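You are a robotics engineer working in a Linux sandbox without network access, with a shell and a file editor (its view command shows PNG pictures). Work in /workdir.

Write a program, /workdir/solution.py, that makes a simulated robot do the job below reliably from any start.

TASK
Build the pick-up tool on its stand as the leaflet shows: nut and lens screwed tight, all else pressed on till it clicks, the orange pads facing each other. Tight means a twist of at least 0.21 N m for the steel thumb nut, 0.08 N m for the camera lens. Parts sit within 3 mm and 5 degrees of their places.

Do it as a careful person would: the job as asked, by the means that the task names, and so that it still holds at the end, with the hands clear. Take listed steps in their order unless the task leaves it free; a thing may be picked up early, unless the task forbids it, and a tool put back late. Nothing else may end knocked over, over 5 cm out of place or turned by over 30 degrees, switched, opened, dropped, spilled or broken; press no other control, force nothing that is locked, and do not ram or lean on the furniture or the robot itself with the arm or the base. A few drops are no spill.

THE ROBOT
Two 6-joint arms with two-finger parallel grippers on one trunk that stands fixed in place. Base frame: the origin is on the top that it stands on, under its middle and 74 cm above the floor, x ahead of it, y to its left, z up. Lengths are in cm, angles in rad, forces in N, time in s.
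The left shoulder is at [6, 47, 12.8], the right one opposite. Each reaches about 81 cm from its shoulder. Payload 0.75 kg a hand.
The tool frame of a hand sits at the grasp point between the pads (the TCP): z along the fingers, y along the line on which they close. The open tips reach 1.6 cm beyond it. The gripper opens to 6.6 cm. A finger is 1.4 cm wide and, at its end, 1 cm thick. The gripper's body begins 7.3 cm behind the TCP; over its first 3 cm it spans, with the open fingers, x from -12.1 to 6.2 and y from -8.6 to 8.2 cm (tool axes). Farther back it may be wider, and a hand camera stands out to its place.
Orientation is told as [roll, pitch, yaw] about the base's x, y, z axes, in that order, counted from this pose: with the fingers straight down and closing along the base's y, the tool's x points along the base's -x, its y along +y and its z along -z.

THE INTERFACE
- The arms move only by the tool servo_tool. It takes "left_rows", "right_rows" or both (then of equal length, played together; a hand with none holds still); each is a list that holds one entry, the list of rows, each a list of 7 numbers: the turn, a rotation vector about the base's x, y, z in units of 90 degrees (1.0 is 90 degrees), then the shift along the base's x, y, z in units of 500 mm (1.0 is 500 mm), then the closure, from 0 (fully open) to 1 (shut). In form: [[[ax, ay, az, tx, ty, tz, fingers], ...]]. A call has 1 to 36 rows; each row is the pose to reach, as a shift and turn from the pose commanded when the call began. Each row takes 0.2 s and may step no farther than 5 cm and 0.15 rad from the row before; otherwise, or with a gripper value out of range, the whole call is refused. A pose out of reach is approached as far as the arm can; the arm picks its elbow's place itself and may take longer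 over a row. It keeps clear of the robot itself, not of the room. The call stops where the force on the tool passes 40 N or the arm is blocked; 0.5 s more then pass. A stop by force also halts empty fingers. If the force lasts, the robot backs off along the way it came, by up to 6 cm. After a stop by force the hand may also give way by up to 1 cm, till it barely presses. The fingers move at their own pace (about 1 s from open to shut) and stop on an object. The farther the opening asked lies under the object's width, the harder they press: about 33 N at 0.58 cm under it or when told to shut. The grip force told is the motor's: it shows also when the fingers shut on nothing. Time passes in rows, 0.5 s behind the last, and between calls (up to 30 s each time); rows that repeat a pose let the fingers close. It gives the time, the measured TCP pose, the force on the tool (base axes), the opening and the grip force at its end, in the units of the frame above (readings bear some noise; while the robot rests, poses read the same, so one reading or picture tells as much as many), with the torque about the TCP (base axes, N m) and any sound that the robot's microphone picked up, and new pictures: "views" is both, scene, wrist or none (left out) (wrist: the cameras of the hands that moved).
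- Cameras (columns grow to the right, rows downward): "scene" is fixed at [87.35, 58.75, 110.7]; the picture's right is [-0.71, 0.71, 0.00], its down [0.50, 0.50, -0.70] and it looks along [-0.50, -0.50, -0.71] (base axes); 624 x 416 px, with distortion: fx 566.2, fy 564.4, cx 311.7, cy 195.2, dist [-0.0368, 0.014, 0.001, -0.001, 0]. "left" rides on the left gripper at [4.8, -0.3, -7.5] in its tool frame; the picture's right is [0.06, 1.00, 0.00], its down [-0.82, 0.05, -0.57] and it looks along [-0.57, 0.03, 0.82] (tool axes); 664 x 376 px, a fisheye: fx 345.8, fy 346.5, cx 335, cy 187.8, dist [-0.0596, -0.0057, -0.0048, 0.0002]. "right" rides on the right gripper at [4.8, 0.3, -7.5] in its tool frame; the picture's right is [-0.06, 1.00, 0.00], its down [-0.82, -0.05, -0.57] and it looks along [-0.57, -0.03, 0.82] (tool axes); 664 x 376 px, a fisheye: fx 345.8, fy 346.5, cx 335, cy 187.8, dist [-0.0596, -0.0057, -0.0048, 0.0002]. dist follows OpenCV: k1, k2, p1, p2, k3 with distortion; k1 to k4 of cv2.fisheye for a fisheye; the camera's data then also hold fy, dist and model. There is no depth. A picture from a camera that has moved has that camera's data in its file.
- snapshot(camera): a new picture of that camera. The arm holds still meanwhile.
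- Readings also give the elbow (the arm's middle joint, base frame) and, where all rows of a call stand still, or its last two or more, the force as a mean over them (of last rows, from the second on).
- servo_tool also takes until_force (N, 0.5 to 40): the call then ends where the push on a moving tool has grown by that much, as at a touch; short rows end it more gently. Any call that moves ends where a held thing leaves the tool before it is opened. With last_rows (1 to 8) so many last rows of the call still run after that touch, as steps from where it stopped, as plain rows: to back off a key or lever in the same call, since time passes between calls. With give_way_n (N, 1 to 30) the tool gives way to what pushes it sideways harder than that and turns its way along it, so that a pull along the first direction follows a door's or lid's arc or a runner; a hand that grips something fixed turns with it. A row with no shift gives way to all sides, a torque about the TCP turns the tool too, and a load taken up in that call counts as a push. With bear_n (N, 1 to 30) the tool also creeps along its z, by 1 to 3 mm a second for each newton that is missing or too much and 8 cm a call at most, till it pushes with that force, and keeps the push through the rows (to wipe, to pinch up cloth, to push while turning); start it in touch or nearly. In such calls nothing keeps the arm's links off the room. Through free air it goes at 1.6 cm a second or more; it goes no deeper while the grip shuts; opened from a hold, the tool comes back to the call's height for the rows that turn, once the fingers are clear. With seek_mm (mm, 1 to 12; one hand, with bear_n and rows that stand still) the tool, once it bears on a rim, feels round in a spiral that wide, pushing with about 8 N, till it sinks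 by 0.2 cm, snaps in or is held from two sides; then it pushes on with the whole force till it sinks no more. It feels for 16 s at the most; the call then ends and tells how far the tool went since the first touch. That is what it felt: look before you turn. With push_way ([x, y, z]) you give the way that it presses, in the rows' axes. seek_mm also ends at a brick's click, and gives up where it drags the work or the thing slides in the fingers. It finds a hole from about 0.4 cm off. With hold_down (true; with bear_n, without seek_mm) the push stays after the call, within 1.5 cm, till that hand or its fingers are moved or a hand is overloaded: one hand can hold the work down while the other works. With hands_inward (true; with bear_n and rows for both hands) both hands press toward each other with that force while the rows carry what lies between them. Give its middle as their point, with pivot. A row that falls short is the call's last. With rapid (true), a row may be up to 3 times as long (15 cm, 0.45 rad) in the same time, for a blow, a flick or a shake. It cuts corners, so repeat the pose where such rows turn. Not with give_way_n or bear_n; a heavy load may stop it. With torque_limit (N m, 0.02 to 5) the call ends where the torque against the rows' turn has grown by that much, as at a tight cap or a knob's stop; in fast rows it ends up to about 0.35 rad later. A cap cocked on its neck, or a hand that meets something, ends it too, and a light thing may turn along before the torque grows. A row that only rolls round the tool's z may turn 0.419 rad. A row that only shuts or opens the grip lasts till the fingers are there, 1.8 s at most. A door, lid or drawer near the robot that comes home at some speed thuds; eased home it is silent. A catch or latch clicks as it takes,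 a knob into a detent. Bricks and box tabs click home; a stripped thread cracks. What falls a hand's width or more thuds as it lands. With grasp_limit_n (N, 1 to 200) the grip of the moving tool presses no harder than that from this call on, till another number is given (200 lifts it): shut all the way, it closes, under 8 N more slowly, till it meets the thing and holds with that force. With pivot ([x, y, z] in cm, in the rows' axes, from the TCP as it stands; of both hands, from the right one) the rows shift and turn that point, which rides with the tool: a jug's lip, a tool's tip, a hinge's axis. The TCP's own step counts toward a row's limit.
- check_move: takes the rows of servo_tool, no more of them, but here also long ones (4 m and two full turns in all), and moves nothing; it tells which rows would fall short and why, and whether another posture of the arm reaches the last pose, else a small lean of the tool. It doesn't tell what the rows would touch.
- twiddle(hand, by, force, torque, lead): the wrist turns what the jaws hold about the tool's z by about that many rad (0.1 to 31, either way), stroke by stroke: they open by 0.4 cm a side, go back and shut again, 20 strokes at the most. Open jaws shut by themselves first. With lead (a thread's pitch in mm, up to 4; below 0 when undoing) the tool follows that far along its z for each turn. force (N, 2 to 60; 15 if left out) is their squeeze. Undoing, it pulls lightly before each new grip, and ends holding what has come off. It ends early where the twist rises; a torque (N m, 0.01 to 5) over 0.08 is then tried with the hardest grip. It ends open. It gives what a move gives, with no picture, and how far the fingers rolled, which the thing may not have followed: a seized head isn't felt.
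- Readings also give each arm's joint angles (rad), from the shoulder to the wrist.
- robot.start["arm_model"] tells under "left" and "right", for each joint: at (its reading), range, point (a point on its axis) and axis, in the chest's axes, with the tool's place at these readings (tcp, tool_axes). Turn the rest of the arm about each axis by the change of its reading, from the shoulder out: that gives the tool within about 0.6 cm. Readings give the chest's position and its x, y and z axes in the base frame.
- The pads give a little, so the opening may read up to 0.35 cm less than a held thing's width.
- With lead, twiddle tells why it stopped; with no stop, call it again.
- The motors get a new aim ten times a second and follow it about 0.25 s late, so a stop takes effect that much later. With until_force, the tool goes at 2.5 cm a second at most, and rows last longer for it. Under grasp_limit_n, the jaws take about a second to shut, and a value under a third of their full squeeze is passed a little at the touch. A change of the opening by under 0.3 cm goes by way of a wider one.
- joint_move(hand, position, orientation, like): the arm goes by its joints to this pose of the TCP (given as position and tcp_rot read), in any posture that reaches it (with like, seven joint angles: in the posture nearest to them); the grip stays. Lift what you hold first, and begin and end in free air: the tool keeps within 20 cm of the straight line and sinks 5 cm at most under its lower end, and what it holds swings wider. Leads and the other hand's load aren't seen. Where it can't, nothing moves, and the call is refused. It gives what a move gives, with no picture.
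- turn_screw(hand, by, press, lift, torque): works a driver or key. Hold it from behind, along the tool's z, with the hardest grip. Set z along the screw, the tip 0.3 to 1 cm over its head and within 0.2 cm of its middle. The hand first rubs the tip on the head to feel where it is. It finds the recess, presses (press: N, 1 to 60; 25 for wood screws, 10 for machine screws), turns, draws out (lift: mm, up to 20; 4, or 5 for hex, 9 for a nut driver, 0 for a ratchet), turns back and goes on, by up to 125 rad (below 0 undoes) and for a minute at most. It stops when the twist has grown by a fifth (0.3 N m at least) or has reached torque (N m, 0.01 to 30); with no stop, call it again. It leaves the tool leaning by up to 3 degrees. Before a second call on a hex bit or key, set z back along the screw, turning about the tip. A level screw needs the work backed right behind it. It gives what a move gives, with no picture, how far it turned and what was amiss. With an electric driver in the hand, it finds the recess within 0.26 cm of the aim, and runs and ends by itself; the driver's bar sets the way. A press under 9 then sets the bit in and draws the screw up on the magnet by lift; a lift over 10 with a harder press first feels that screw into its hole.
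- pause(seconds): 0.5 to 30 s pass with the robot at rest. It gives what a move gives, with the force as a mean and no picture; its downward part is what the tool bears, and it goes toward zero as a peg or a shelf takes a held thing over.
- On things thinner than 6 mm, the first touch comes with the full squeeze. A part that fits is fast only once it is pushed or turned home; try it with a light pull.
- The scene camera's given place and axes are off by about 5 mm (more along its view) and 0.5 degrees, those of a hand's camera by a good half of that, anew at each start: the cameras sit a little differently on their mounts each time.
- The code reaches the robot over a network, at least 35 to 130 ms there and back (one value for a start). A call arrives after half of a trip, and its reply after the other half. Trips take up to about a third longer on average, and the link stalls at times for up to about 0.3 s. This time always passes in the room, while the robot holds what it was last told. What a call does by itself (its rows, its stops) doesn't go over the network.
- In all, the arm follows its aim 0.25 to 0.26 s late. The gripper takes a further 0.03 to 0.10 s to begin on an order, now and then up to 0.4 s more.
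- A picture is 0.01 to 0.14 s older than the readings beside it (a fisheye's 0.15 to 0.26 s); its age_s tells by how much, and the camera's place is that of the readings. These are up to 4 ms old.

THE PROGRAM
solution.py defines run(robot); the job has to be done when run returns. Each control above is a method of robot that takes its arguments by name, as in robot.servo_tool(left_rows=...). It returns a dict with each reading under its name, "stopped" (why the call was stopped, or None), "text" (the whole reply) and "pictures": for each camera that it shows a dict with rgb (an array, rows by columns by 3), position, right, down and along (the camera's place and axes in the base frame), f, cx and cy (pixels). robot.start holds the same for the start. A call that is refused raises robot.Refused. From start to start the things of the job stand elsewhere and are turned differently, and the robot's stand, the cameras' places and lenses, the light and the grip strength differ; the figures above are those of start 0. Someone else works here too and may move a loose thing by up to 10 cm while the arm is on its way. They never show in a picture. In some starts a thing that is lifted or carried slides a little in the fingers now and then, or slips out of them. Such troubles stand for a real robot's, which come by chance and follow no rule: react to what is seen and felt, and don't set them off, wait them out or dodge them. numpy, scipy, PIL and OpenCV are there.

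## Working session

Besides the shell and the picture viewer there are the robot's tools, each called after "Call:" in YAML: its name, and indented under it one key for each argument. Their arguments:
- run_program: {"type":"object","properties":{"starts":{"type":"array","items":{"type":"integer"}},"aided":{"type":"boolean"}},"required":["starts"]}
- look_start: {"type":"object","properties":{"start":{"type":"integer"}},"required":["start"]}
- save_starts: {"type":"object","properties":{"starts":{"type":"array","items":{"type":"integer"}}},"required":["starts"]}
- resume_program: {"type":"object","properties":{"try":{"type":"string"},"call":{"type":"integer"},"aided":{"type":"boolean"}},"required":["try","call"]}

Start 0 reads:
t: 0.0
left_position: [28.73, 2.82, 26.29]
left_tcp_rot: [0.021, 0.01, -0.007]
left_wrist_force: [0.8, -0.9, 0.1]
left_torque: [0.04, 0.03, 0.04]
left_gripper_width: 6.56
left_grasp_force: 0.0
left_joint angles: [1.094, 0.693, 0.0, 0.387, 0.002, 2.086, 1.087]
left_elbow: [16.86, 25.69, 32.22]
right_position: [32.54, -26.34, 26.97]
right_tcp_rot: [-0.012, 0.014, 0.003]
right_wrist_force: [-1.9, 0.6, -0.5]
right_torque: [0.0, 0.01, -0.03]
right_gripper_width: 6.6
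right_grasp_force: 0.0
right_joint angles: [0.661, -0.056, 0.0, 1.499, 0.0, 1.719, 0.658]
right_elbow: [9.1, -44.47, 43.71]
chest position: [0.01, -0.01, 12.82]
chest axes: [[1.0, -0.0002, 0.0], [0.0002, 1.0, 0.0], [0.0, 0.0, 1.0]]
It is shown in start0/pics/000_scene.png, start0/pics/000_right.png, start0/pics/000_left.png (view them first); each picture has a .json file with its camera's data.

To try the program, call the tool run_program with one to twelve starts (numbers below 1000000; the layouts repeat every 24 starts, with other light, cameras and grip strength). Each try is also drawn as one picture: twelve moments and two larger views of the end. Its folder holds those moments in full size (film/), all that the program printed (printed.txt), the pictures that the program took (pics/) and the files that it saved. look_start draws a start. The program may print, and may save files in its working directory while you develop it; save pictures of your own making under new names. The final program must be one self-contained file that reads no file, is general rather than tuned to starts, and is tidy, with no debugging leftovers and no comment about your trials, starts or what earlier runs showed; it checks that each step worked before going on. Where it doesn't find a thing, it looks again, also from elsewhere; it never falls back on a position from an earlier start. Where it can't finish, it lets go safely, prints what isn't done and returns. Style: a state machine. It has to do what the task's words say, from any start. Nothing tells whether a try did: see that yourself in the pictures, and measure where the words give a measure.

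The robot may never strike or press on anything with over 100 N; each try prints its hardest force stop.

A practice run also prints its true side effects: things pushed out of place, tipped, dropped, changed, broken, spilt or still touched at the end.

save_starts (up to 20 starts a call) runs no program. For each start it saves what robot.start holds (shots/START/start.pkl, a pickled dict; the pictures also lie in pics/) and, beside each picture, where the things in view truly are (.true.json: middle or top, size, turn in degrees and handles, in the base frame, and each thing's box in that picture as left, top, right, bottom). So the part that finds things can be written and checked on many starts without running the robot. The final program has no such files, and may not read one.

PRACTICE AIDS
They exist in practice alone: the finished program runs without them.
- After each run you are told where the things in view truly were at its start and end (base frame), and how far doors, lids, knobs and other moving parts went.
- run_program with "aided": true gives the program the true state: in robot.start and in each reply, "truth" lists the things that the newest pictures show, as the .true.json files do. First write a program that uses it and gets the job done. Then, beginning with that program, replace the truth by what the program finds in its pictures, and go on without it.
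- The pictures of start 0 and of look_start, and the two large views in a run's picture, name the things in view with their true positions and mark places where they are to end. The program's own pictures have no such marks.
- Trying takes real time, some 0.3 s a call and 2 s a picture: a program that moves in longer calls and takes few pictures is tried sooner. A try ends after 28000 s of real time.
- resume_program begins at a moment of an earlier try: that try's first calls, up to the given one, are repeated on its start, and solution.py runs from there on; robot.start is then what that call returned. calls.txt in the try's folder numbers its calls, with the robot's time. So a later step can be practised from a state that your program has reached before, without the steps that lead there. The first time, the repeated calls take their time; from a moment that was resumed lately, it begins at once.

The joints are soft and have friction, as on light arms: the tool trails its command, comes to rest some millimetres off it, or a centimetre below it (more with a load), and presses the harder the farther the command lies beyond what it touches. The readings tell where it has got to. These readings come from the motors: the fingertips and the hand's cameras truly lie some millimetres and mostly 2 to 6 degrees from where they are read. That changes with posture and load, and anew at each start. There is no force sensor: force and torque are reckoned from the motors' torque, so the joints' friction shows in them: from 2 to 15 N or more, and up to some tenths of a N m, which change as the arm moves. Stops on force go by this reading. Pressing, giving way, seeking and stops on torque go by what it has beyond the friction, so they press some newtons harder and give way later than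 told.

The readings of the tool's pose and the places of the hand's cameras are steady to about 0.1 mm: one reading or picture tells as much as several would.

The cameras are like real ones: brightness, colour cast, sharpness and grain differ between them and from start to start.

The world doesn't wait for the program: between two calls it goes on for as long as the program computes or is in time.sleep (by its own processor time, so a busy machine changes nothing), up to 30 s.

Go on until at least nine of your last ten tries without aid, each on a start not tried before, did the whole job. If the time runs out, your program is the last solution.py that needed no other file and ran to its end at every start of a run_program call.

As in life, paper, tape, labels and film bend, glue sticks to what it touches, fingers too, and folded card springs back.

```bash
cd /workdir; ls -laR . | head -50; cat start0/pics/*.json; nproc; free -g; python3 -c "import cv2, numpy, scipy; print(cv2.__version__, numpy.__version__, scipy.__version__)"; pip list 2>/dev/null
```

```text
.:
total 16
drwxr-xr-x  4 agent agent 4096 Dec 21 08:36 .
drwxr-xr-x 22 root  root  4096 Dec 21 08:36 ..
drwxr-xr-x  2 agent agent 4096 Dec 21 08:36 pics
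drwxr-xr-x  3 agent agent 4096 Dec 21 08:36 start0

./pics:
total 8
drwxr-xr-x 2 agent agent 4096 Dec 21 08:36 .
drwxr-xr-x 4 agent agent 4096 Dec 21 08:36 ..

./start0:
total 12
drwxr-xr-x 3 agent agent 4096 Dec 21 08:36 .
drwxr-xr-x 4 agent agent 4096 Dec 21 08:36 ..
drwxr-xr-x 2 agent agent 4096 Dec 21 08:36 pics

./start0/pics:
total 956
drwxr-xr-x 2 agent agent   4096 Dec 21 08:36 .
drwxr-xr-x 3 agent agent   4096 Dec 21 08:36 ..
-rw-r--r-- 1 agent agent    267 Jan  1  1970 000_left.json
-rw-r--r-- 1 agent agent 298270 Jan  1  1970 000_left.png
-rw-r--r-- 1 agent agent    271 Jan  1  1970 000_right.json
-rw-r--r-- 1 agent agent 289817 Jan  1  1970 000_right.png
-rw-r--r-- 1 agent agent    271 Jan  1  1970 000_scene.json
-rw-r--r-- 1 agent agent 368639 Jan  1  1970 000_scene.png
{"position": [24.12, 2.41, 33.9], "right": [-0.051, 0.9985, 0.0212], "down": [0.8225, 0.03, 0.568], "along": [0.5664, 0.0464, -0.8227], "f": 345.8, "cx": 335.0, "cy": 187.8, "fy": 346.5, "dist": [-0.0596, -0.0057, -0.0048, 0.0002], "model": "fisheye", "age_s": 0.182}{"position": [27.85, -25.94, 34.6], "right": [0.058, 0.9982, -0.0128], "down": [0.8241, -0.0406, 0.565], "along": [0.5635, -0.0433, -0.825], "f": 345.8, "cx": 335.0, "cy": 187.8, "fy": 346.5, "dist": [-0.0596, -0.0057, -0.0048, 0.0002], "model": "fisheye", "age_s": 0.18}{"position": [87.35, 58.75, 110.7], "right": [-0.7073, 0.7069, 0.0], "down": [0.5043, 0.5045, -0.7008], "along": [-0.4954, -0.4957, -0.7133], "f": 566.2, "cx": 311.7, "cy": 195.2, "fy": 564.4, "dist": [-0.0368, 0.014, 0.001, -0.001, 0], "model": "radial", "age_s": 0.114}2
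               total        used        free      shared  buff/cache   available
Mem:               3           0           3           0           0           3
Swap:              0           0           0
4.12.0 2.3.5 1.16.1
```

View /workdir/start0/pics/000_scene.png

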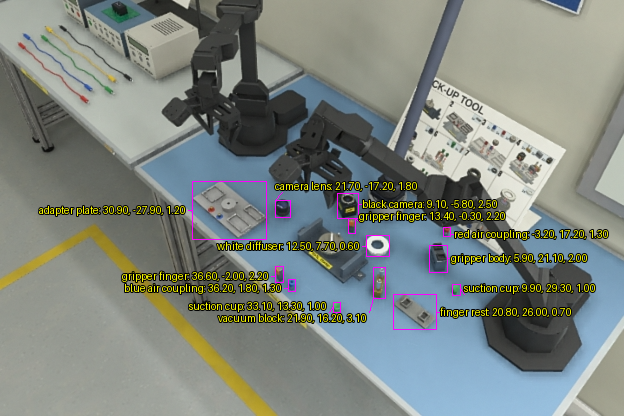

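View /workdir/start0/pics/000_right.png

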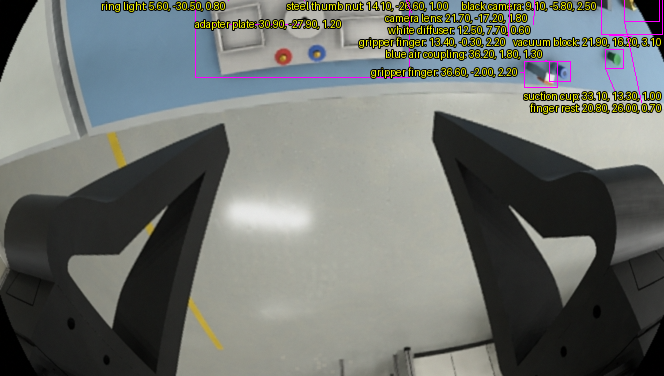

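View /workdir/start0/pics/000_left.png

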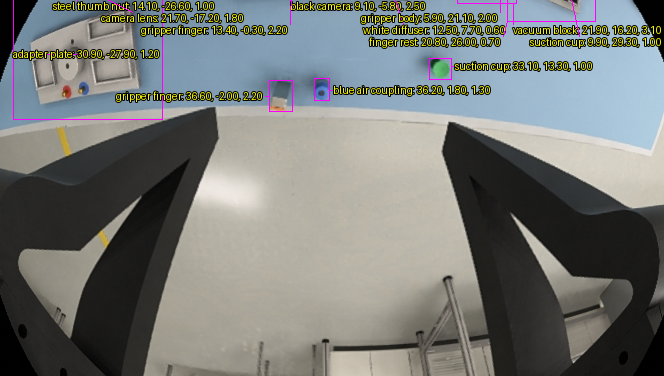

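Call:
save_starts:
  starts: [0,1,2,3,4,5,6,7,8,9,10,11]

```text
shots/0: start.pkl, pics/000_scene.true.json, pics/000_right.true.json, pics/000_left.true.json
shots/1: start.pkl, pics/000_scene.true.json, pics/000_right.true.json, pics/000_left.true.json
shots/2: start.pkl, pics/000_scene.true.json, pics/000_right.true.json, pics/000_left.true.json
shots/3: start.pkl, pics/000_scene.true.json, pics/000_right.true.json, pics/000_left.true.json
shots/4: start.pkl, pics/000_scene.true.json, pics/000_right.true.json, pics/000_left.true.json
shots/5: start.pkl, pics/000_scene.true.json, pics/000_right.true.json, pics/000_left.true.json
shots/6: start.pkl, pics/000_scene.true.json, pics/000_right.true.json, pics/000_left.true.json
shots/7: start.pkl, pics/000_scene.true.json, pics/000_right.true.json, pics/000_left.true.json
shots/8: start.pkl, pics/000_scene.true.json, pics/000_right.true.json, pics/000_left.true.json
shots/9: start.pkl, pics/000_scene.true.json, pics/000_right.true.json, pics/000_left.true.json
shots/10: start.pkl, pics/000_scene.true.json, pics/000_right.true.json, pics/000_left.true.json
shots/11: start.pkl, pics/000_scene.true.json, pics/000_right.true.json, pics/000_left.true.json
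```

Call:
look_start:
  start: 1

```text
t: 0.0
left_position: [39.38, 47.13, 20.18]
left_tcp_rot: [0.0, 0.021, -0.002]
left_wrist_force: [1.3, 0.3, 0.0]
left_torque: [0.01, -0.02, -0.01]
left_gripper_width: 6.59
left_grasp_force: 0.1
left_joint angles: [-0.003, -0.065, 0.0, 1.735, 0.0, 1.492, -0.007]
left_elbow: [10.02, 46.95, 42.97]
right_position: [31.78, -37.09, 32.95]
right_tcp_rot: [-0.003, 0.017, 0.002]
right_wrist_force: [-0.4, -0.1, 0.2]
right_torque: [-0.01, -0.01, 0.02]
right_gripper_width: 6.6
right_grasp_force: 0.1
right_joint angles: [0.365, -0.211, 0.0, 1.459, 0.003, 1.913, 0.365]
right_elbow: [5.66, -47.14, 43.35]
chest position: [0.0, 0.01, 12.79]
chest axes: [[1.0, 0.0004, 0.0], [-0.0004, 1.0, 0.0], [0.0, 0.0, 1.0]]
pictures: runs/002_start1/pics/000_scene.png, runs/002_start1/pics/000_right.png, runs/002_start1/pics/000_left.png
```

```bash
cd /workdir; cat shots/0/pics/000_scene.true.json; echo; ls shots/0/pics runs/002_start1/* ; python3 -c "
import pickle
d=pickle.load(open('shots/0/start.pkl','rb'))
for k,v in d.items():
    if k=='pictures':
        for c,p in v.items(): print(c,{a:(b.shape if a=='rgb' else b) for a,b in p.items()})
    else: print(k,v)
"
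```

```text
{"time_s": 0.0, "things": [{"name": "adapter plate", "centre": [30.9, -27.9, 1.2], "size": [19.0, 9.6, 2.4], "yaw": 90.0, "tilt": 0, "foot_top_z": [0.0, 2.4], "box": [192, 181, 266, 239]}, {"name": "steel thumb nut", "centre": [14.1, -26.6, 1.0], "size": [2.8, 2.8, 1.9], "yaw": 6.0, "tilt": 0, "foot_top_z": [0.0, 1.9]}, {"name": "red air coupling", "centre": [-3.2, 17.2, 1.3], "size": [1.4, 1.4, 2.5], "yaw": -99.0, "tilt": 0, "foot_top_z": [0.0, 2.5], "box": [443, 227, 450, 236]}, {"name": "blue air coupling", "centre": [36.2, 1.8, 1.3], "size": [1.4, 1.4, 2.5], "yaw": 97.0, "tilt": 0, "foot_top_z": [0.0, 2.5], "box": [288, 279, 295, 291]}, {"name": "black camera", "centre": [9.1, -5.8, 2.5], "size": [4.0, 4.0, 5.0], "yaw": -27.0, "tilt": 0, "foot_top_z": [0.0, 5.0], "box": [337, 193, 358, 218]}, {"name": "camera lens", "centre": [21.7, -17.2, 1.8], "size": [3.9, 3.9, 3.6], "yaw": 10.0, "tilt": 0, "foot_top_z": [0.0, 3.6], "box": [275, 200, 290, 217]}, {"name": "ring light", "centre": [5.6, -30.5, 0.8], "size": [5.8, 5.8, 1.6], "yaw": -20.0, "tilt": 0, "foot_top_z": [0.0, 1.6]}, {"name": "white diffuser", "centre": [12.5, 7.7, 0.6], "size": [5.8, 5.7, 1.1], "yaw": -93.0, "tilt": 0, "foot_top_z": [0.0, 1.1], "box": [366, 235, 389, 256]}, {"name": "gripper body", "centre": [5.9, 21.1, 2.0], "size": [5.2, 2.6, 4.0], "yaw": 51.0, "tilt": 0, "foot_top_z": [0.0, 4.0], "box": [429, 245, 447, 272]}, {"name": "vacuum block", "centre": [21.9, 16.2, 3.1], "size": [5.0, 1.8, 6.1], "yaw": -149.0, "tilt": 0, "foot_top_z": [0.0, 6.1], "box": [373, 267, 385, 298]}, {"name": "gripper finger", "centre": [36.6, -2.0, 2.2], "size": [1.3, 1.4, 4.4], "yaw": -12.0, "tilt": 0, "foot_top_z": [0.0, 4.4], "box": [275, 266, 283, 282]}, {"name": "suction cup", "centre": [9.9, 29.3, 1.0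], "size": [1.8, 1.8, 1.9], "yaw": 104.0, "tilt": 0, "foot_top_z": [0.0, 1.9], "box": [452, 284, 460, 295]}, {"name": "gripper finger", "centre": [13.4, -0.3, 2.2], "size": [1.3, 1.4, 4.4], "yaw": 26.0, "tilt": 0, "foot_top_z": [0.0, 4.4], "box": [348, 218, 355, 233]}, {"name": "suction cup", "centre": [33.1, 13.3, 1.0], "size": [1.8, 1.8, 1.9], "yaw": -17.0, "tilt": 0, "foot_top_z": [0.0, 1.9], "box": [333, 302, 340, 312]}, {"name": "finger rest", "centre": [20.8, 26.0, 0.7], "size": [9.0, 4.0, 1.4], "yaw": 90.0, "tilt": 0, "foot_top_z": [0.0, 1.4], "box": [393, 294, 436, 329]}]}
runs/002_start1/pics:
000_left.json
000_left.png
000_right.json
000_right.png
000_scene.json
000_scene.png

shots/0/pics:
000_left.json
000_left.png
000_left.true.json
000_right.json
000_right.png
000_right.true.json
000_scene.json
000_scene.png
000_scene.true.json
stopped None
text t: 0.0
left_position: [28.73, 2.82, 26.29]
left_tcp_rot: [0.021, 0.01, -0.007]
left_wrist_force: [0.8, -0.9, 0.1]
left_torque: [0.04, 0.03, 0.04]
left_gripper_width: 6.56
left_grasp_force: 0.0
left_joint angles: [1.094, 0.693, 0.0, 0.387, 0.002, 2.086, 1.087]
left_elbow: [16.86, 25.69, 32.22]
right_position: [32.54, -26.34, 26.97]
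right_tcp_rot: [-0.012, 0.014, 0.003]
right_wrist_force: [-1.9, 0.6, -0.5]
right_torque: [0.0, 0.01, -0.03]
right_gripper_width: 6.6
right_grasp_force: 0.0
right_joint angles: [0.661, -0.056, 0.0, 1.499, 0.0, 1.719, 0.658]
right_elbow: [9.1, -44.47, 43.71]
chest position: [0.01, -0.01, 12.82]
chest axes: [[1.0, -0.0002, 0.0], [0.0002, 1.0, 0.0], [0.0, 0.0, 1.0]]
t 0.0
left_position [28.73, 2.82, 26.29]
left_tcp_rot [0.021, 0.01, -0.007]
left_wrist_force [0.8, -0.9, 0.1]
left_torque [0.04, 0.03, 0.04]
left_gripper_width 6.56
left_grasp_force 0.0
left_joint angles [1.094, 0.693, 0.0, 0.387, 0.002, 2.086, 1.087]
left_elbow [16.86, 25.69, 32.22]
right_position [32.54, -26.34, 26.97]
right_tcp_rot [-0.012, 0.014, 0.003]
right_wrist_force [-1.9, 0.6, -0.5]
right_torque [0.0, 0.01, -0.03]
right_gripper_width 6.6
right_grasp_force 0.0
right_joint angles [0.661, -0.056, 0.0, 1.499, 0.0, 1.719, 0.658]
right_elbow [9.1, -44.47, 43.71]
chest position [0.01, -0.01, 12.82]
chest axes [[1.0, -0.0002, 0.0], [0.0002, 1.0, 0.0], [0.0, 0.0, 1.0]]
scene {'position': array([ 87.35,  58.75, 110.7 ]), 'right': array([-0.7073,  0.7069,  0.    ]), 'down': array([ 0.5043,  0.5045, -0.7008]), 'along': array([-0.4954, -0.4957, -0.7133]), 'f': 566.2, 'cx': 311.7, 'cy': 195.2, 'fy': 564.4, 'dist': array([-0.0368,  0.014 ,  0.001 , -0.001 ,  0.    ]), 'model': 'radial', 'age_s': 0.114, 'rgb': (416, 624, 3)}
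right {'position': array([ 27.85, -25.94,  34.6 ]), 'right': array([ 0.058 ,  0.9982, -0.0128]), 'down': array([ 0.8241, -0.0406,  0.565 ]), 'along': array([ 0.5635, -0.0433, -0.825 ]), 'f': 345.8, 'cx': 335.0, 'cy': 187.8, 'fy': 346.5, 'dist': array([-0.0596, -0.0057, -0.0048,  0.0002]), 'model': 'fisheye', 'age_s': 0.18, 'rgb': (376, 664, 3)}
left {'position': array([24.12,  2.41, 33.9 ]), 'right': array([-0.051 ,  0.9985,  0.0212]), 'down': array([0.8225, 0.03  , 0.568 ]), 'along': array([ 0.5664,  0.0464, -0.8227]), 'f': 345.8, 'cx': 335.0, 'cy': 187.8, 'fy': 346.5, 'dist': array([-0.0596, -0.0057, -0.0048,  0.0002]), 'model': 'fisheye', 'age_s': 0.182, 'rgb': (376, 664, 3)}
arm_model {'left': {'at': [1.09519, 0.6922, 0.0, 0.38764, 0.00157, 2.08549, 1.08804], 'range': [[-3.05433, 3.05433], [-1.81514, 1.22173], [0.0, 0.0], [0.03491, 3.10669], [-3.05433, 3.05433], [-1.8326, 2.19911], [-3.05433, 3.05433]], 'point': [[6.0, 47.0, -4.8], [6.0, 47.0, 0.0], [6.0, 47.0, 0.0], [16.87, 25.9, 19.3], [24.94, 10.23, 28.73], [28.98, 2.39, 33.45], [28.85, 2.6, 22.98]], 'axis': [[0.0, 0.0, -1.0], [0.889, 0.4579, 0.0], [0.0, 0.0, 0.0], [0.889, 0.4579, 0.0], [-0.4038, 0.7839, -0.4716], [0.8893, 0.4573, -0.0013], [0.0119, -0.0204, 0.9997]], 'slides': [False, False, False, False, False, False, False], 'tcp': [28.75, 2.79, 13.48], 'tool_axes': [[-0.9999, 0.007, 0.0113], [0.0072, 0.9998, 0.0203], [-0.0112, 0.0204, -0.9997]]}, 'right': {'at': [0.66183, -0.05655, 0.0, 1.49854, 0.0, 1.71932, 0.65781], 'range': [[-3.05433, 3.05433], [-1.81514, 1.22173], [0.0, 0.0], [0.03491, 3.10669], [-3.05433, 3.05433], [-1.8326, 2.19911], [-3.05433, 3.05433]], 'point': [[6.0, -47.0, -4.8], [6.0, -47.0, 0.0], [6.0, -47.0, 0.0], [9.35, -44.39, 30.29], [25.0, -32.2, 32.86], [32.82, -26.1, 34.15], [32.66, -26.23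, 23.67]], 'axis': [[0.0, 0.0, 1.0], [-0.6145, 0.7889, 0.0], [0.0, 0.0, 0.0], [-0.6145, 0.7889, 0.0], [0.7823, 0.6095, 0.1284], [-0.6145, 0.7889, 0.0], [-0.0155, -0.0121, -0.9998]], 'slides': [False, False, False, False, False, False, False], 'tcp': [32.52, -26.35, 14.17], 'tool_axes': [[-0.9999, -0.0032, 0.0148], [-0.0034, 0.9999, -0.0121], [-0.0147, -0.0121, -0.9998]]}}
```

View /workdir/runs/002_start1/pics/000_scene.png

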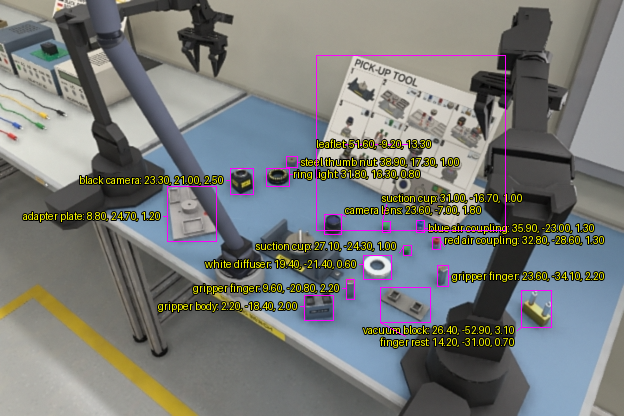

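Call:
save_starts:
  starts: [12,13,14,15,16,17,18,19,20,21,22,23]

```text
shots/12: start.pkl, pics/000_scene.true.json, pics/000_right.true.json, pics/000_left.true.json
shots/13: start.pkl, pics/000_scene.true.json, pics/000_right.true.json, pics/000_left.true.json
shots/14: start.pkl, pics/000_scene.true.json, pics/000_right.true.json, pics/000_left.true.json
shots/15: start.pkl, pics/000_scene.true.json, pics/000_right.true.json, pics/000_left.true.json
shots/16: start.pkl, pics/000_scene.true.json, pics/000_right.true.json, pics/000_left.true.json
shots/17: start.pkl, pics/000_scene.true.json, pics/000_right.true.json, pics/000_left.true.json
shots/18: start.pkl, pics/000_scene.true.json, pics/000_right.true.json, pics/000_left.true.json
shots/19: start.pkl, pics/000_scene.true.json, pics/000_right.true.json, pics/000_left.true.json
shots/20: start.pkl, pics/000_scene.true.json, pics/000_right.true.json, pics/000_left.true.json
shots/21: start.pkl, pics/000_scene.true.json, pics/000_right.true.json, pics/000_left.true.json
shots/22: start.pkl, pics/000_scene.true.json, pics/000_right.true.json, pics/000_left.true.json
shots/23: start.pkl, pics/000_scene.true.json, pics/000_right.true.json, pics/000_left.true.json
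```

```bash
cd /workdir; mkdir -p v; cat > mont.py <<'E'
import sys, cv2, numpy as np
def mont(files, cols, out, scale=1.0, labels=None):
    ims=[cv2.imread(f) if isinstance(f,str) else f for f in files]
    h=max(i.shape[0] for i in ims); w=max(i.shape[1] for i in ims)
    rows=(len(ims)+cols-1)//cols
    M=np.zeros((rows*h,cols*w,3),np.uint8)
    for k,i in enumerate(ims):
        i=i.copy()
        if labels: cv2.putText(i,str(labels[k]),(4,16),0,0.55,(0,255,255),2)
        M[k//cols*h:k//cols*h+i.shape[0],k%cols*w:k%cols*w+i.shape[1]]=i
    if scale!=1: M=cv2.resize(M,None,fx=scale,fy=scale,interpolation=cv2.INTER_AREA if scale<1 else cv2.INTER_CUBIC)
    cv2.imwrite(out,M)
if __name__=='__main__':
    mont(sys.argv[4:],int(sys.argv[2]),sys.argv[1],float(sys.argv[3]),[f.split('/')[-1][:-4] for f in sys.argv[4:]])
E
python3 -c "
from mont import *
for g in range(2):
    mont([f'shots/{i}/pics/000_scene.png' for i in range(g*6,g*6+6)],3,f'v/m{g}.png',1,list(range(g*6,g*6+6)))
"
```

```text
(no output)
```

View /workdir/v/m0.png

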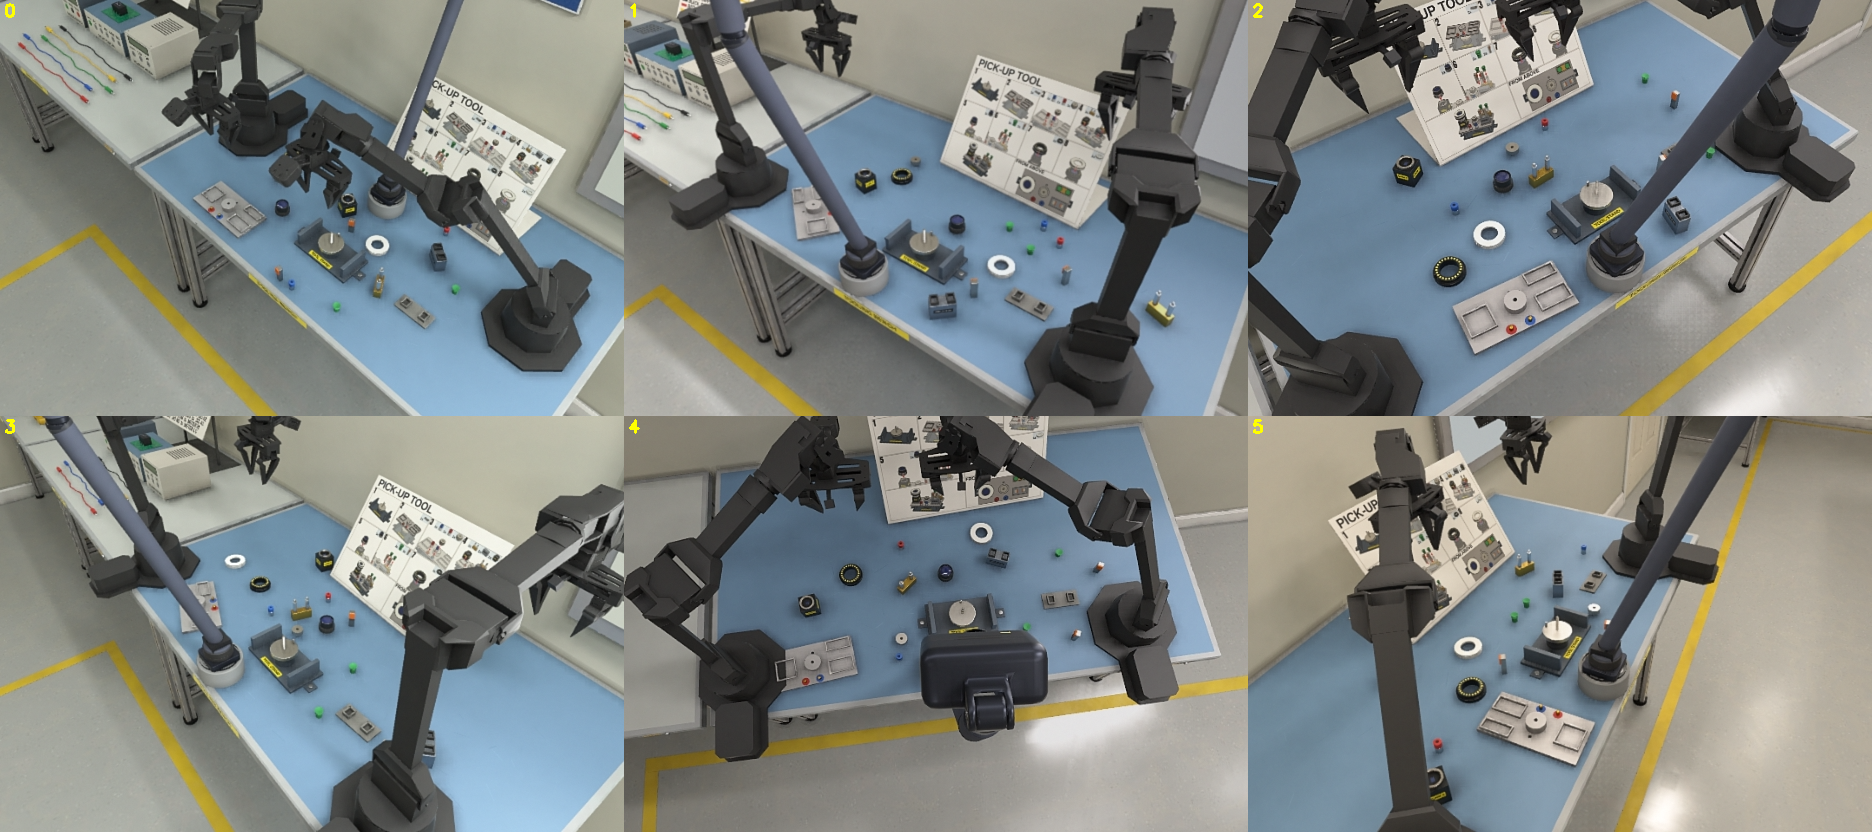

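View /workdir/v/m1.png

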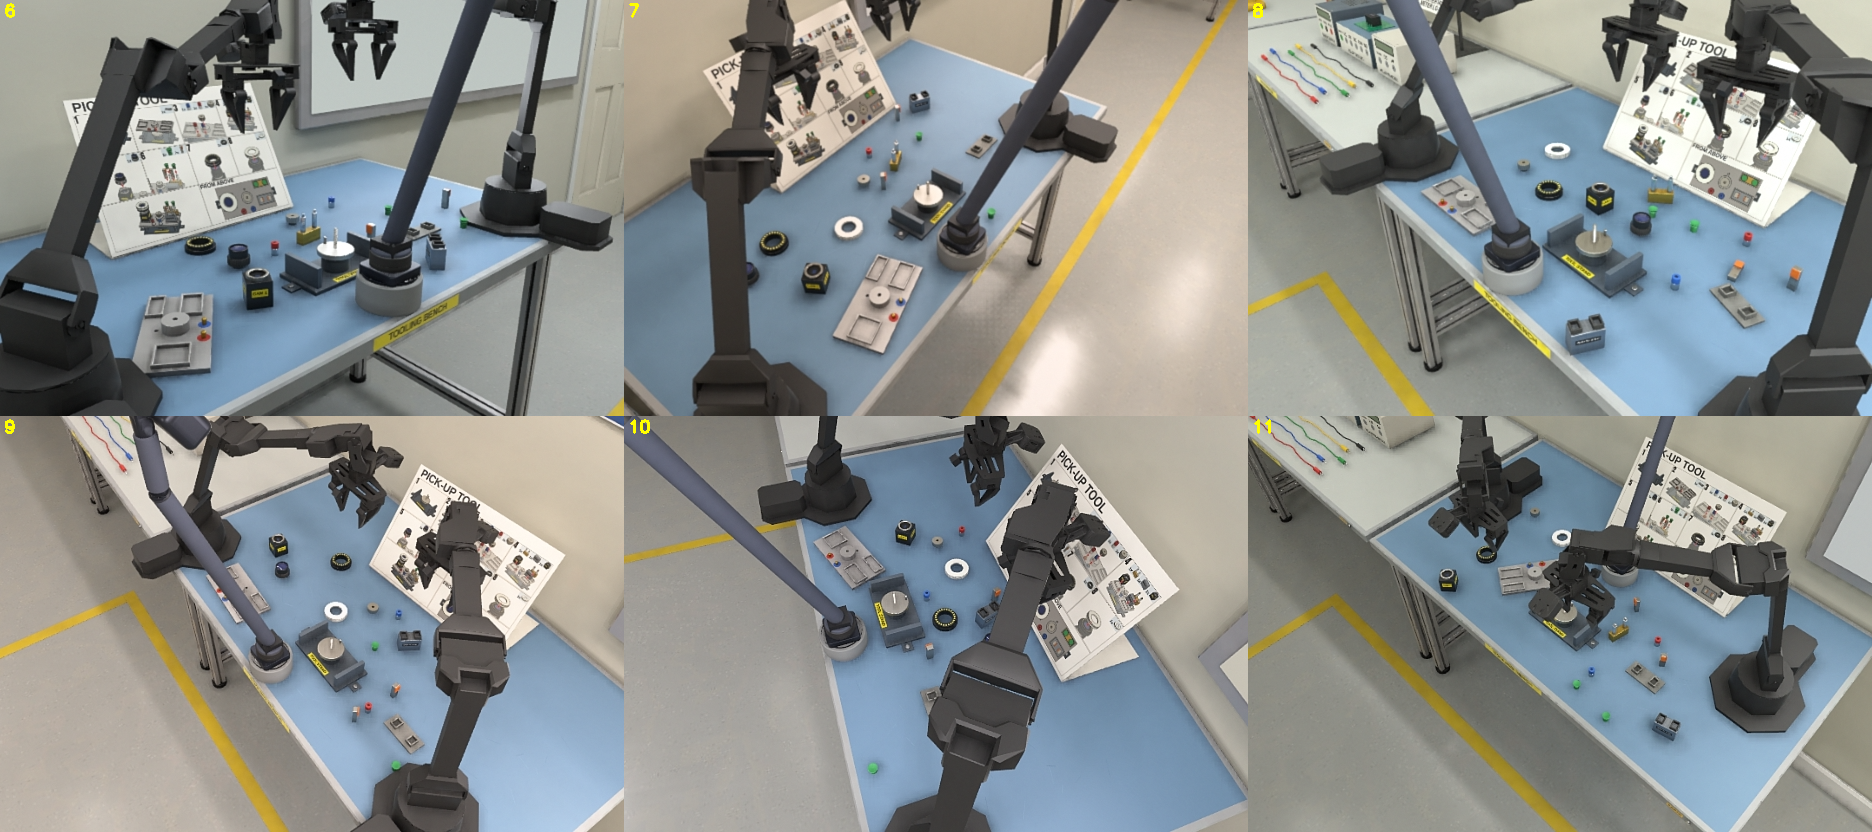

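```bash
cd /workdir; cat > lay.py <<'E'
import json,pickle,numpy as np,cv2
from mont import mont
ims=[]
for s in range(24):
    th={}
    for c in ['scene','left','right']:
        for t in json.load(open(f'shots/{s}/pics/000_{c}.true.json'))['things']:
            th[(t['name'],tuple(t['centre']))]=t
    d=pickle.load(open(f'shots/{s}/start.pkl','rb'))
    print(s,len(th),'L',d['left_position'],'R',d['right_position'],'cam',d['pictures']['scene']['position'],round(d['pictures']['scene']['f']), d['arm_model']['left']['point'][1], d['arm_model']['right']['point'][1])
    if s<4 : 
        for t in th.values(): print('    ',t)
    im=np.full((330,620,3),255,np.uint8)
    P=lambda x,y:(int(310-y*4.5),int(270-x*4.5))
    for k in range(-60,61,10):
        cv2.line(im,P(-15,k),P(60,k),(235,235,235)); cv2.line(im,P(k,-70),P(k,70),(235,235,235))
    cv2.circle(im,P(0,0),22,(0,0,0))
    for h in ['left','right']:
        p=d['arm_model'][h]['point'][1]; cv2.circle(im,P(p[0],p[1]),45,(0,0,0))
    for t in th.values():
        x,y,z=t['centre']; a=np.radians(t['yaw']); sx,sy,_=t['size']
        R=np.array([[np.cos(a),-np.sin(a)],[np.sin(a),np.cos(a)]])
        pts=[P(*(np.array([x,y])+R@np.array([i*sx/2,j*sy/2]))) for i,j in[(-1,-1),(1,-1),(1,1),(-1,1)]]
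        cv2.polylines(im,[np.array(pts)],True,(200,0,0))
        cv2.putText(im,''.join(w[0] for w in t['name'].split())+t['name'].split()[-1][1:3],P(x+2,y),0,0.4,(0,0,200))
    ims.append(im)
mont(ims[:12],3,'v/lay0.png',1,list(range(12)))
mont(ims[12:],3,'v/lay1.png',1,list(range(12,24)))
E
python3 lay.py
```

```text
0 15 L [28.73, 2.82, 26.29] R [32.54, -26.34, 26.97] cam [ 87.35  58.75 110.7 ] 566 [6.0, 47.0, 0.0] [6.0, -47.0, 0.0]
     {'name': 'adapter plate', 'centre': [30.9, -27.9, 1.2], 'size': [19.0, 9.6, 2.4], 'yaw': 90.0, 'tilt': 0, 'foot_top_z': [0.0, 2.4], 'box': [195, -31, 409, 77]}
     {'name': 'steel thumb nut', 'centre': [14.1, -26.6, 1.0], 'size': [2.8, 2.8, 1.9], 'yaw': 6.0, 'tilt': 0, 'foot_top_z': [0.0, 1.9], 'box': [287, -139, 321, -115]}
     {'name': 'red air coupling', 'centre': [-3.2, 17.2, 1.3], 'size': [1.4, 1.4, 2.5], 'yaw': -99.0, 'tilt': 0, 'foot_top_z': [0.0, 2.5]}
     {'name': 'blue air coupling', 'centre': [36.2, 1.8, 1.3], 'size': [1.4, 1.4, 2.5], 'yaw': 97.0, 'tilt': 0, 'foot_top_z': [0.0, 2.5], 'box': [549, 61, 570, 81]}
     {'name': 'black camera', 'centre': [9.1, -5.8, 2.5], 'size': [4.0, 4.0, 5.0], 'yaw': -27.0, 'tilt': 0, 'foot_top_z': [0.0, 5.0], 'box': [461, -150, 539, -103]}
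     {'name': 'camera lens', 'centre': [21.7, -17.2, 1.8], 'size': [3.9, 3.9, 3.6], 'yaw': 10.0, 'tilt': 0, 'foot_top_z': [0.0, 3.6], 'box': [385, -91, 438, -49]}
     {'name': 'ring light', 'centre': [5.6, -30.5, 0.8], 'size': [5.8, 5.8, 1.6], 'yaw': -20.0, 'tilt': 0, 'foot_top_z': [0.0, 1.6], 'box': [232, -166, 291, -146]}
     {'name': 'white diffuser', 'centre': [12.5, 7.7, 0.6], 'size': [5.8, 5.7, 1.1], 'yaw': -93.0, 'tilt': 0, 'foot_top_z': [0.0, 1.1], 'box': [537, -120, 618, -42]}
     {'name': 'gripper body', 'centre': [5.9, 21.1, 2.0], 'size': [5.2, 2.6, 4.0], 'yaw': 51.0, 'tilt': 0, 'foot_top_z': [0.0, 4.0]}
     {'name': 'vacuum block', 'centre': [21.9, 16.2, 3.1], 'size': [5.0, 1.8, 6.1], 'yaw': -149.0, 'tilt': 0, 'foot_top_z': [0.0, 6.1], 'box': [601, -42, 662, 34]}
     {'name': 'gripper finger', 'centre': [36.6, -2.0, 2.2], 'size': [1.3, 1.4, 4.4], 'yaw': -12.0, 'tilt': 0, 'foot_top_z': [0.0, 4.4], 'box': [524, 61, 557, 87]}
     {'name': 'suction cup', 'centre': [9.9, 29.3, 1.0], 'size': [1.8, 1.8, 1.9], 'yaw': 104.0, 'tilt': 0, 'foot_top_z': [0.0, 1.9]}
     {'name': 'gripper finger', 'centre': [13.4, -0.3, 2.2], 'size': [1.3, 1.4, 4.4], 'yaw': 26.0, 'tilt': 0, 'foot_top_z': [0.0, 4.4], 'box': [512, -124, 574, -75]}
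     {'name': 'suction cup', 'centre': [33.1, 13.3, 1.0], 'size': [1.8, 1.8, 1.9], 'yaw': -17.0, 'tilt': 0, 'foot_top_z': [0.0, 1.9], 'box': [605, 49, 623, 68]}
     {'name': 'finger rest', 'centre': [20.8, 26.0, 0.7], 'size': [9.0, 4.0, 1.4], 'yaw': 90.0, 'tilt': 0, 'foot_top_z': [0.0, 1.4], 'box': [624, -27, 659, 21]}
1 16 L [39.38, 47.13, 20.18] R [31.78, -37.09, 32.95] cam [-50.58 -55.81  80.7 ] 511 [6.0, 47.0, 0.0] [6.0, -47.0, 0.0]
     {'name': 'adapter plate', 'centre': [8.8, 24.7, 1.2], 'size': [19.0, 9.6, 2.4], 'yaw': 53.0, 'tilt': 0, 'foot_top_z': [0.0, 2.4]}
     {'name': 'steel thumb nut', 'centre': [38.9, 17.3, 1.0], 'size': [2.8, 2.8, 1.9], 'yaw': 53.0, 'tilt': 0, 'foot_top_z': [0.0, 1.9], 'box': [650, 106, 664, 128]}
     {'name': 'red air coupling', 'centre': [32.8, -28.6, 1.3], 'size': [1.4, 1.4, 2.5], 'yaw': 6.0, 'tilt': 0, 'foot_top_z': [0.0, 2.5], 'box': [423, 30, 440, 45]}
     {'name': 'blue air coupling', 'centre': [35.9, -23.0, 1.3], 'size': [1.4, 1.4, 2.5], 'yaw': -66.0, 'tilt': 0, 'foot_top_z': [0.0, 2.5], 'box': [466, 57, 484, 74]}
     {'name': 'black camera', 'centre': [23.3, 21.0, 2.5], 'size': [4.0, 4.0, 5.0], 'yaw': -14.0, 'tilt': 0, 'foot_top_z': [0.0, 5.0], 'box': [659, 32, 670, 53]}
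     {'name': 'camera lens', 'centre': [23.6, -7.0, 1.8], 'size': [3.9, 3.9, 3.6], 'yaw': -105.0, 'tilt': 0, 'foot_top_z': [0.0, 3.6], 'box': [559, -27, 605, 21]}
     {'name': 'ring light', 'centre': [31.8, 16.3, 0.8], 'size': [5.8, 5.8, 1.6], 'yaw': -81.0, 'tilt': 0, 'foot_top_z': [0.0, 1.6], 'box': [642, 53, 672, 101]}
     {'name': 'white diffuser', 'centre': [19.4, -21.4, 0.6], 'size': [5.8, 5.7, 1.1], 'yaw': -179.0, 'tilt': 0, 'foot_top_z': [0.0, 1.1], 'box': [452, -88, 518, -29]}
     {'name': 'gripper body', 'centre': [2.2, -18.4, 2.0], 'size': [5.2, 2.6, 4.0], 'yaw': 135.0, 'tilt': 0, 'foot_top_z': [0.0, 4.0], 'box': [475, -146, 494, -136]}
     {'name': 'vacuum block', 'centre': [26.4, -52.9, 3.1], 'size': [5.0, 1.8, 6.1], 'yaw': 68.0, 'tilt': 0, 'foot_top_z': [0.0, 6.1], 'box': [184, -20, 245, 16]}
     {'name': 'gripper finger', 'centre': [23.6, -34.1, 2.2], 'size': [1.3, 1.4, 4.4], 'yaw': 68.0, 'tilt': 0, 'foot_top_z': [0.0, 4.4], 'box': [372, -51, 392, -33]}
     {'name': 'suction cup', 'centre': [27.1, -24.3, 1.0], 'size': [1.8, 1.8, 1.9], 'yaw': -48.0, 'tilt': 0, 'foot_top_z': [0.0, 1.9], 'box': [457, -15, 477, 3]}
     {'name': 'gripper finger', 'centre': [9.6, -20.8, 2.2], 'size': [1.3, 1.4, 4.4], 'yaw': 43.0, 'tilt': 0, 'foot_top_z': [0.0, 4.4], 'box': [460, -140, 511, -104]}
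     {'name': 'suction cup', 'centre': [31.0, -16.7, 1.0], 'size': [1.8, 1.8, 1.9], 'yaw': 68.0, 'tilt': 0, 'foot_top_z': [0.0, 1.9], 'box': [512, 24, 532, 43]}
     {'name': 'finger rest', 'centre': [14.2, -31.0, 0.7], 'size': [9.0, 4.0, 1.4], 'yaw': -90.0, 'tilt': 0, 'foot_top_z': [0.0, 1.4], 'box': [361, -123, 450, -82]}
     {'name': 'leaflet', 'centre': [51.6, -9.2, 13.3], 'size': [42.0, 19.3, 26.5], 'yaw': -94.0, 'tilt': 0, 'foot_top_z': [0.0, 26.5], 'box': [394, 94, 647, 372]}
2 16 L [27.0, 23.05, 33.49] R [28.17, -5.86, 28.46] cam [-36.48  38.84  82.77] 548 [6.0, 47.0, 0.0] [6.0, -47.0, 0.0]
     {'name': 'adapter plate', 'centre': [4.2, 18.1, 1.2], 'size': [19.0, 9.6, 2.4], 'yaw': -98.0, 'tilt': 0, 'foot_top_z': [0.0, 2.4], 'box': [448, -154, 628, -35]}
     {'name': 'steel thumb nut', 'centre': [34.8, -1.5, 1.0], 'size': [2.8, 2.8, 1.9], 'yaw': 118.0, 'tilt': 0, 'foot_top_z': [0.0, 1.9], 'box': [382, 80, 411, 109]}
     {'name': 'red air coupling', 'centre': [36.9, -11.4, 1.3], 'size': [1.4, 1.4, 2.5], 'yaw': 116.0, 'tilt': 0, 'foot_top_z': [0.0, 2.5], 'box': [297, 105, 312, 125]}
     {'name': 'blue air coupling', 'centre': [27.9, 16.1, 1.3], 'size': [1.4, 1.4, 2.5], 'yaw': 130.0, 'tilt': 0, 'foot_top_z': [0.0, 2.5], 'box': [533, 36, 556, 56]}
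     {'name': 'black camera', 'centre': [41.3, 19.1, 2.5], 'size': [4.0, 4.0, 5.0], 'yaw': -55.0, 'tilt': 0, 'foot_top_z': [0.0, 5.0], 'box': [527, 124, 573, 168]}
     {'name': 'camera lens', 'centre': [27.8, 5.3, 1.8], 'size': [3.9, 3.9, 3.6], 'yaw': -47.0, 'tilt': 0, 'foot_top_z': [0.0, 3.6], 'box': [438, 12, 485, 56]}
     {'name': 'ring light', 'centre': [16.6, 23.7, 0.8], 'size': [5.8, 5.8, 1.6], 'yaw': -102.0, 'tilt': 0, 'foot_top_z': [0.0, 1.6], 'box': [553, -62, 617, 10]}
     {'name': 'white diffuser', 'centre': [19.2, 13.9, 0.6], 'size': [5.8, 5.7, 1.1], 'yaw': -22.0, 'tilt': 0, 'foot_top_z': [0.0, 1.1], 'box': [492, -62, 560, 6]}
     {'name': 'gripper body', 'centre': [1.0, -15.8, 2.0], 'size': [5.2, 2.6, 4.0], 'yaw': 166.0, 'tilt': 0, 'foot_top_z': [0.0, 4.0], 'box': [211, -162, 263, -135]}
     {'name': 'vacuum block', 'centre': [24.9, -1.9, 3.1], 'size': [5.0, 1.8, 6.1], 'yaw': 93.0, 'tilt': 0, 'foot_top_z': [0.0, 6.1], 'box': [366, -9, 423, 16]}
     {'name': 'gripper finger', 'centre': [25.2, -39.0, 2.2], 'size': [1.3, 1.4, 4.4], 'yaw': 92.0, 'tilt': 0, 'foot_top_z': [0.0, 4.4], 'box': [71, 47, 101, 70]}
     {'name': 'suction cup', 'centre': [9.3, -34.0, 1.0], 'size': [1.8, 1.8, 1.9], 'yaw': -90.0, 'tilt': 0, 'foot_top_z': [0.0, 1.9], 'box': [96, -77, 126, -49]}
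     {'name': 'gripper finger', 'centre': [12.2, -22.7, 2.2], 'size': [1.3, 1.4, 4.4], 'yaw': -109.0, 'tilt': 0, 'foot_top_z': [0.0, 4.4], 'box': [160, -96, 204, -62]}
     {'name': 'suction cup', 'centre': [36.0, -40.1, 1.0], 'size': [1.8, 1.8, 1.9], 'yaw': 149.0, 'tilt': 0, 'foot_top_z': [0.0, 1.9], 'box': [95, 122, 111, 139]}
     {'name': 'leaflet', 'centre': [50.8, -7.9, 13.3], 'size': [42.0, 19.3, 26.5], 'yaw': -88.0, 'tilt': 0, 'foot_top_z': [0.0, 26.5], 'box': [157, 140, 552, 409]}
     {'name': 'finger rest', 'centre': [14.2, -31.0, 0.7], 'size': [9.0, 4.0, 1.4], 'yaw': -90.0, 'tilt': 0, 'foot_top_z': [0.0, 1.4], 'box': [92, -71, 175, -9]}
3 15 L [30.16, 29.05, 28.32] R [39.63, -47.04, 27.58] cam [-27.03 -69.03  77.08] 467 [6.0, 47.0, 0.0] [6.0, -47.0, 0.0]
     {'name': 'adapter plate', 'centre': [6.2, 23.6, 1.2], 'size': [19.0, 9.6, 2.4], 'yaw': 68.0, 'tilt': 0, 'foot_top_z': [0.0, 2.4]}
     {'name': 'steel thumb nut', 'centre': [20.3, -0.4, 1.0], 'size': [2.8, 2.8, 1.9], 'yaw': -3.0, 'tilt': 0, 'foot_top_z': [0.0, 1.9]}
     {'name': 'red air coupling', 'centre': [34.3, 5.3, 1.3], 'size': [1.4, 1.4, 2.5], 'yaw': -73.0, 'tilt': 0, 'foot_top_z': [0.0, 2.5], 'box': [657, 26, 666, 41]}
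     {'name': 'blue air coupling', 'centre': [19.4, 9.7, 1.3], 'size': [1.4, 1.4, 2.5], 'yaw': -164.0, 'tilt': 0, 'foot_top_z': [0.0, 2.5]}
     {'name': 'black camera', 'centre': [43.3, 18.3, 2.5], 'size': [4.0, 4.0, 5.0], 'yaw': 78.0, 'tilt': 0, 'foot_top_z': [0.0, 5.0]}
     {'name': 'camera lens', 'centre': [26.9, -3.4, 1.8], 'size': [3.9, 3.9, 3.6], 'yaw': -145.0, 'tilt': 0, 'foot_top_z': [0.0, 3.6], 'box': [616, -47, 651, 1]}
     {'name': 'ring light', 'centre': [23.7, 21.7, 0.8], 'size': [5.8, 5.8, 1.6], 'yaw': -25.0, 'tilt': 0, 'foot_top_z': [0.0, 1.6]}
     {'name': 'white diffuser', 'centre': [24.0, 35.8, 0.6], 'size': [5.8, 5.7, 1.1], 'yaw': -18.0, 'tilt': 0, 'foot_top_z': [0.0, 1.1]}
     {'name': 'gripper body', 'centre': [19.7, -41.9, 2.0], 'size': [5.2, 2.6, 4.0], 'yaw': -137.0, 'tilt': 0, 'foot_top_z': [0.0, 4.0], 'box': [341, -160, 411, -114]}
     {'name': 'vacuum block', 'centre': [25.0, 4.4, 3.1], 'size': [5.0, 1.8, 6.1], 'yaw': 162.0, 'tilt': 0, 'foot_top_z': [0.0, 6.1]}
     {'name': 'gripper finger', 'centre': [13.6, -36.5, 0.6], 'size': [1.3, 1.4, 4.4], 'yaw': 17.0, 'tilt': 84, 'foot_top_z': [-0.3, 1.5], 'box': [408, -162, 432, -152]}
     {'name': 'suction cup', 'centre': [23.0, -17.5, 1.0], 'size': [1.8, 1.8, 1.9], 'yaw': 101.0, 'tilt': 0, 'foot_top_z': [0.0, 1.9], 'box': [553, -94, 589, -61]}
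     {'name': 'gripper finger', 'centre': [32.8, -5.7, 2.2], 'size': [1.3, 1.4, 4.4], 'yaw': -134.0, 'tilt': 0, 'foot_top_z': [0.0, 4.4], 'box': [619, -10, 656, 33]}
     {'name': 'suction cup', 'centre': [9.6, -22.6, 1.0], 'size': [1.8, 1.8, 1.9], 'yaw': 159.0, 'tilt': 0, 'foot_top_z': [0.0, 1.9]}
     {'name': 'finger rest', 'centre': [14.7, -28.7, 0.7], 'size': [9.0, 4.0, 1.4], 'yaw': -86.0, 'tilt': 0, 'foot_top_z': [0.0, 1.4], 'box': [439, -156, 526, -118]}
4 16 L [30.83, 17.45, 28.51] R [34.21, -7.91, 24.06] cam [-18.49   4.09 105.35] 450 [6.0, 47.0, 0.0] [6.0, -47.0, 0.0]
5 16 L [34.94, 4.96, 24.07] R [30.47, -28.62, 27.26] cam [-19.35  63.73  70.98] 482 [6.0, 47.0, 0.0] [6.0, -47.0, 0.0]
6 16 L [28.71, 2.58, 24.04] R [27.7, -22.12, 30.77] cam [-50.13  60.54  42.4 ] 566 [6.0, 47.0, 0.0] [6.0, -47.0, 0.0]
7 15 L [34.8, 5.73, 24.07] R [39.54, -30.47, 24.24] cam [-31.23  53.32  78.75] 485 [6.0, 47.0, 0.0] [6.0, -47.0, 0.0]
8 16 L [34.61, 7.12, 24.02] R [30.18, -18.31, 24.33] cam [-39.04 -56.61  62.03] 544 [6.0, 47.0, 0.0] [6.0, -47.0, 0.0]
9 16 L [27.68, 8.32, 27.69] R [30.23, -18.33, 24.3] cam [-35.38 -68.04 109.52] 566 [6.0, 47.0, 0.0] [6.0, -47.0, 0.0]
10 16 L [33.2, 12.08, 24.14] R [32.43, -13.8, 24.16] cam [  3.34 -51.74  83.23] 437 [6.0, 47.0, 0.0] [6.0, -47.0, 0.0]
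11 15 L [32.23, 14.52, 24.19] R [31.8, -15.31, 24.22] cam [ 85.12  60.87 114.56] 566 [6.0, 47.0, 0.0] [6.0, -47.0, 0.0]
12 16 L [29.93, 46.97, 31.03] R [33.92, -40.6, 31.64] cam [-40.52  57.42  71.79] 554 [6.0, 47.0, 0.0] [6.0, -47.0, 0.0]
13 15 L [32.76, 32.21, 24.33] R [39.5, -46.99, 20.24] cam [ 39.7  -60.33  95.8 ] 527 [6.0, 47.0, 0.0] [6.0, -47.0, 0.0]
14 16 L [34.14, 8.9, 24.05] R [31.42, -16.13, 29.13] cam [-28.94 -43.25  76.94] 530 [6.0, 47.0, 0.0] [6.0, -47.0, 0.0]
15 16 L [39.66, 46.84, 30.31] R [27.86, -35.35, 31.04] cam [-42.55 -51.44  83.  ] 475 [6.0, 47.0, 0.0] [6.0, -47.0, 0.0]
16 16 L [33.01, 12.52, 24.15] R [32.39, -13.94, 24.13] cam [-42.    61.69  50.66] 523 [6.0, 47.0, 0.0] [6.0, -47.0, 0.0]
17 16 L [31.82, 15.42, 27.47] R [32.4, -13.81, 24.15] cam [-24.99  41.82  90.37] 566 [6.0, 47.0, 0.0] [6.0, -47.0, 0.0]
18 16 L [28.83, 1.02, 24.04] R [40.39, -39.18, 27.01] cam [-36.52 -73.17  64.81] 553 [6.0, 47.0, 0.0] [6.0, -47.0, 0.0]
19 15 L [38.02, 30.75, 24.32] R [34.3, -7.73, 24.04] cam [-25.89 -56.    69.39] 429 [6.0, 47.0, 0.0] [6.0, -47.0, 0.0]
20 16 L [33.53, 11.06, 24.14] R [31.88, -15.1, 24.19] cam [-26.58 -55.17  79.16] 552 [6.0, 47.0, 0.0] [6.0, -47.0, 0.0]
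21 16 L [34.59, 30.15, 28.63] R [34.39, -7.42, 24.06] cam [-29.41  52.9   83.93] 523 [6.0, 47.0, 0.0] [6.0, -47.0, 0.0]
22 16 L [28.74, 2.12, 24.05] R [41.63, -38.79, 24.31] cam [ -14.94 -112.88   81.59] 566 [6.0, 47.0, 0.0] [6.0, -47.0, 0.0]
23 15 L [32.55, 13.73, 24.18] R [32.99, -12.38, 24.14] cam [-61.81 -78.83  82.19] 566 [6.0, 47.0, 0.0] [6.0, -47.0, 0.0]
```

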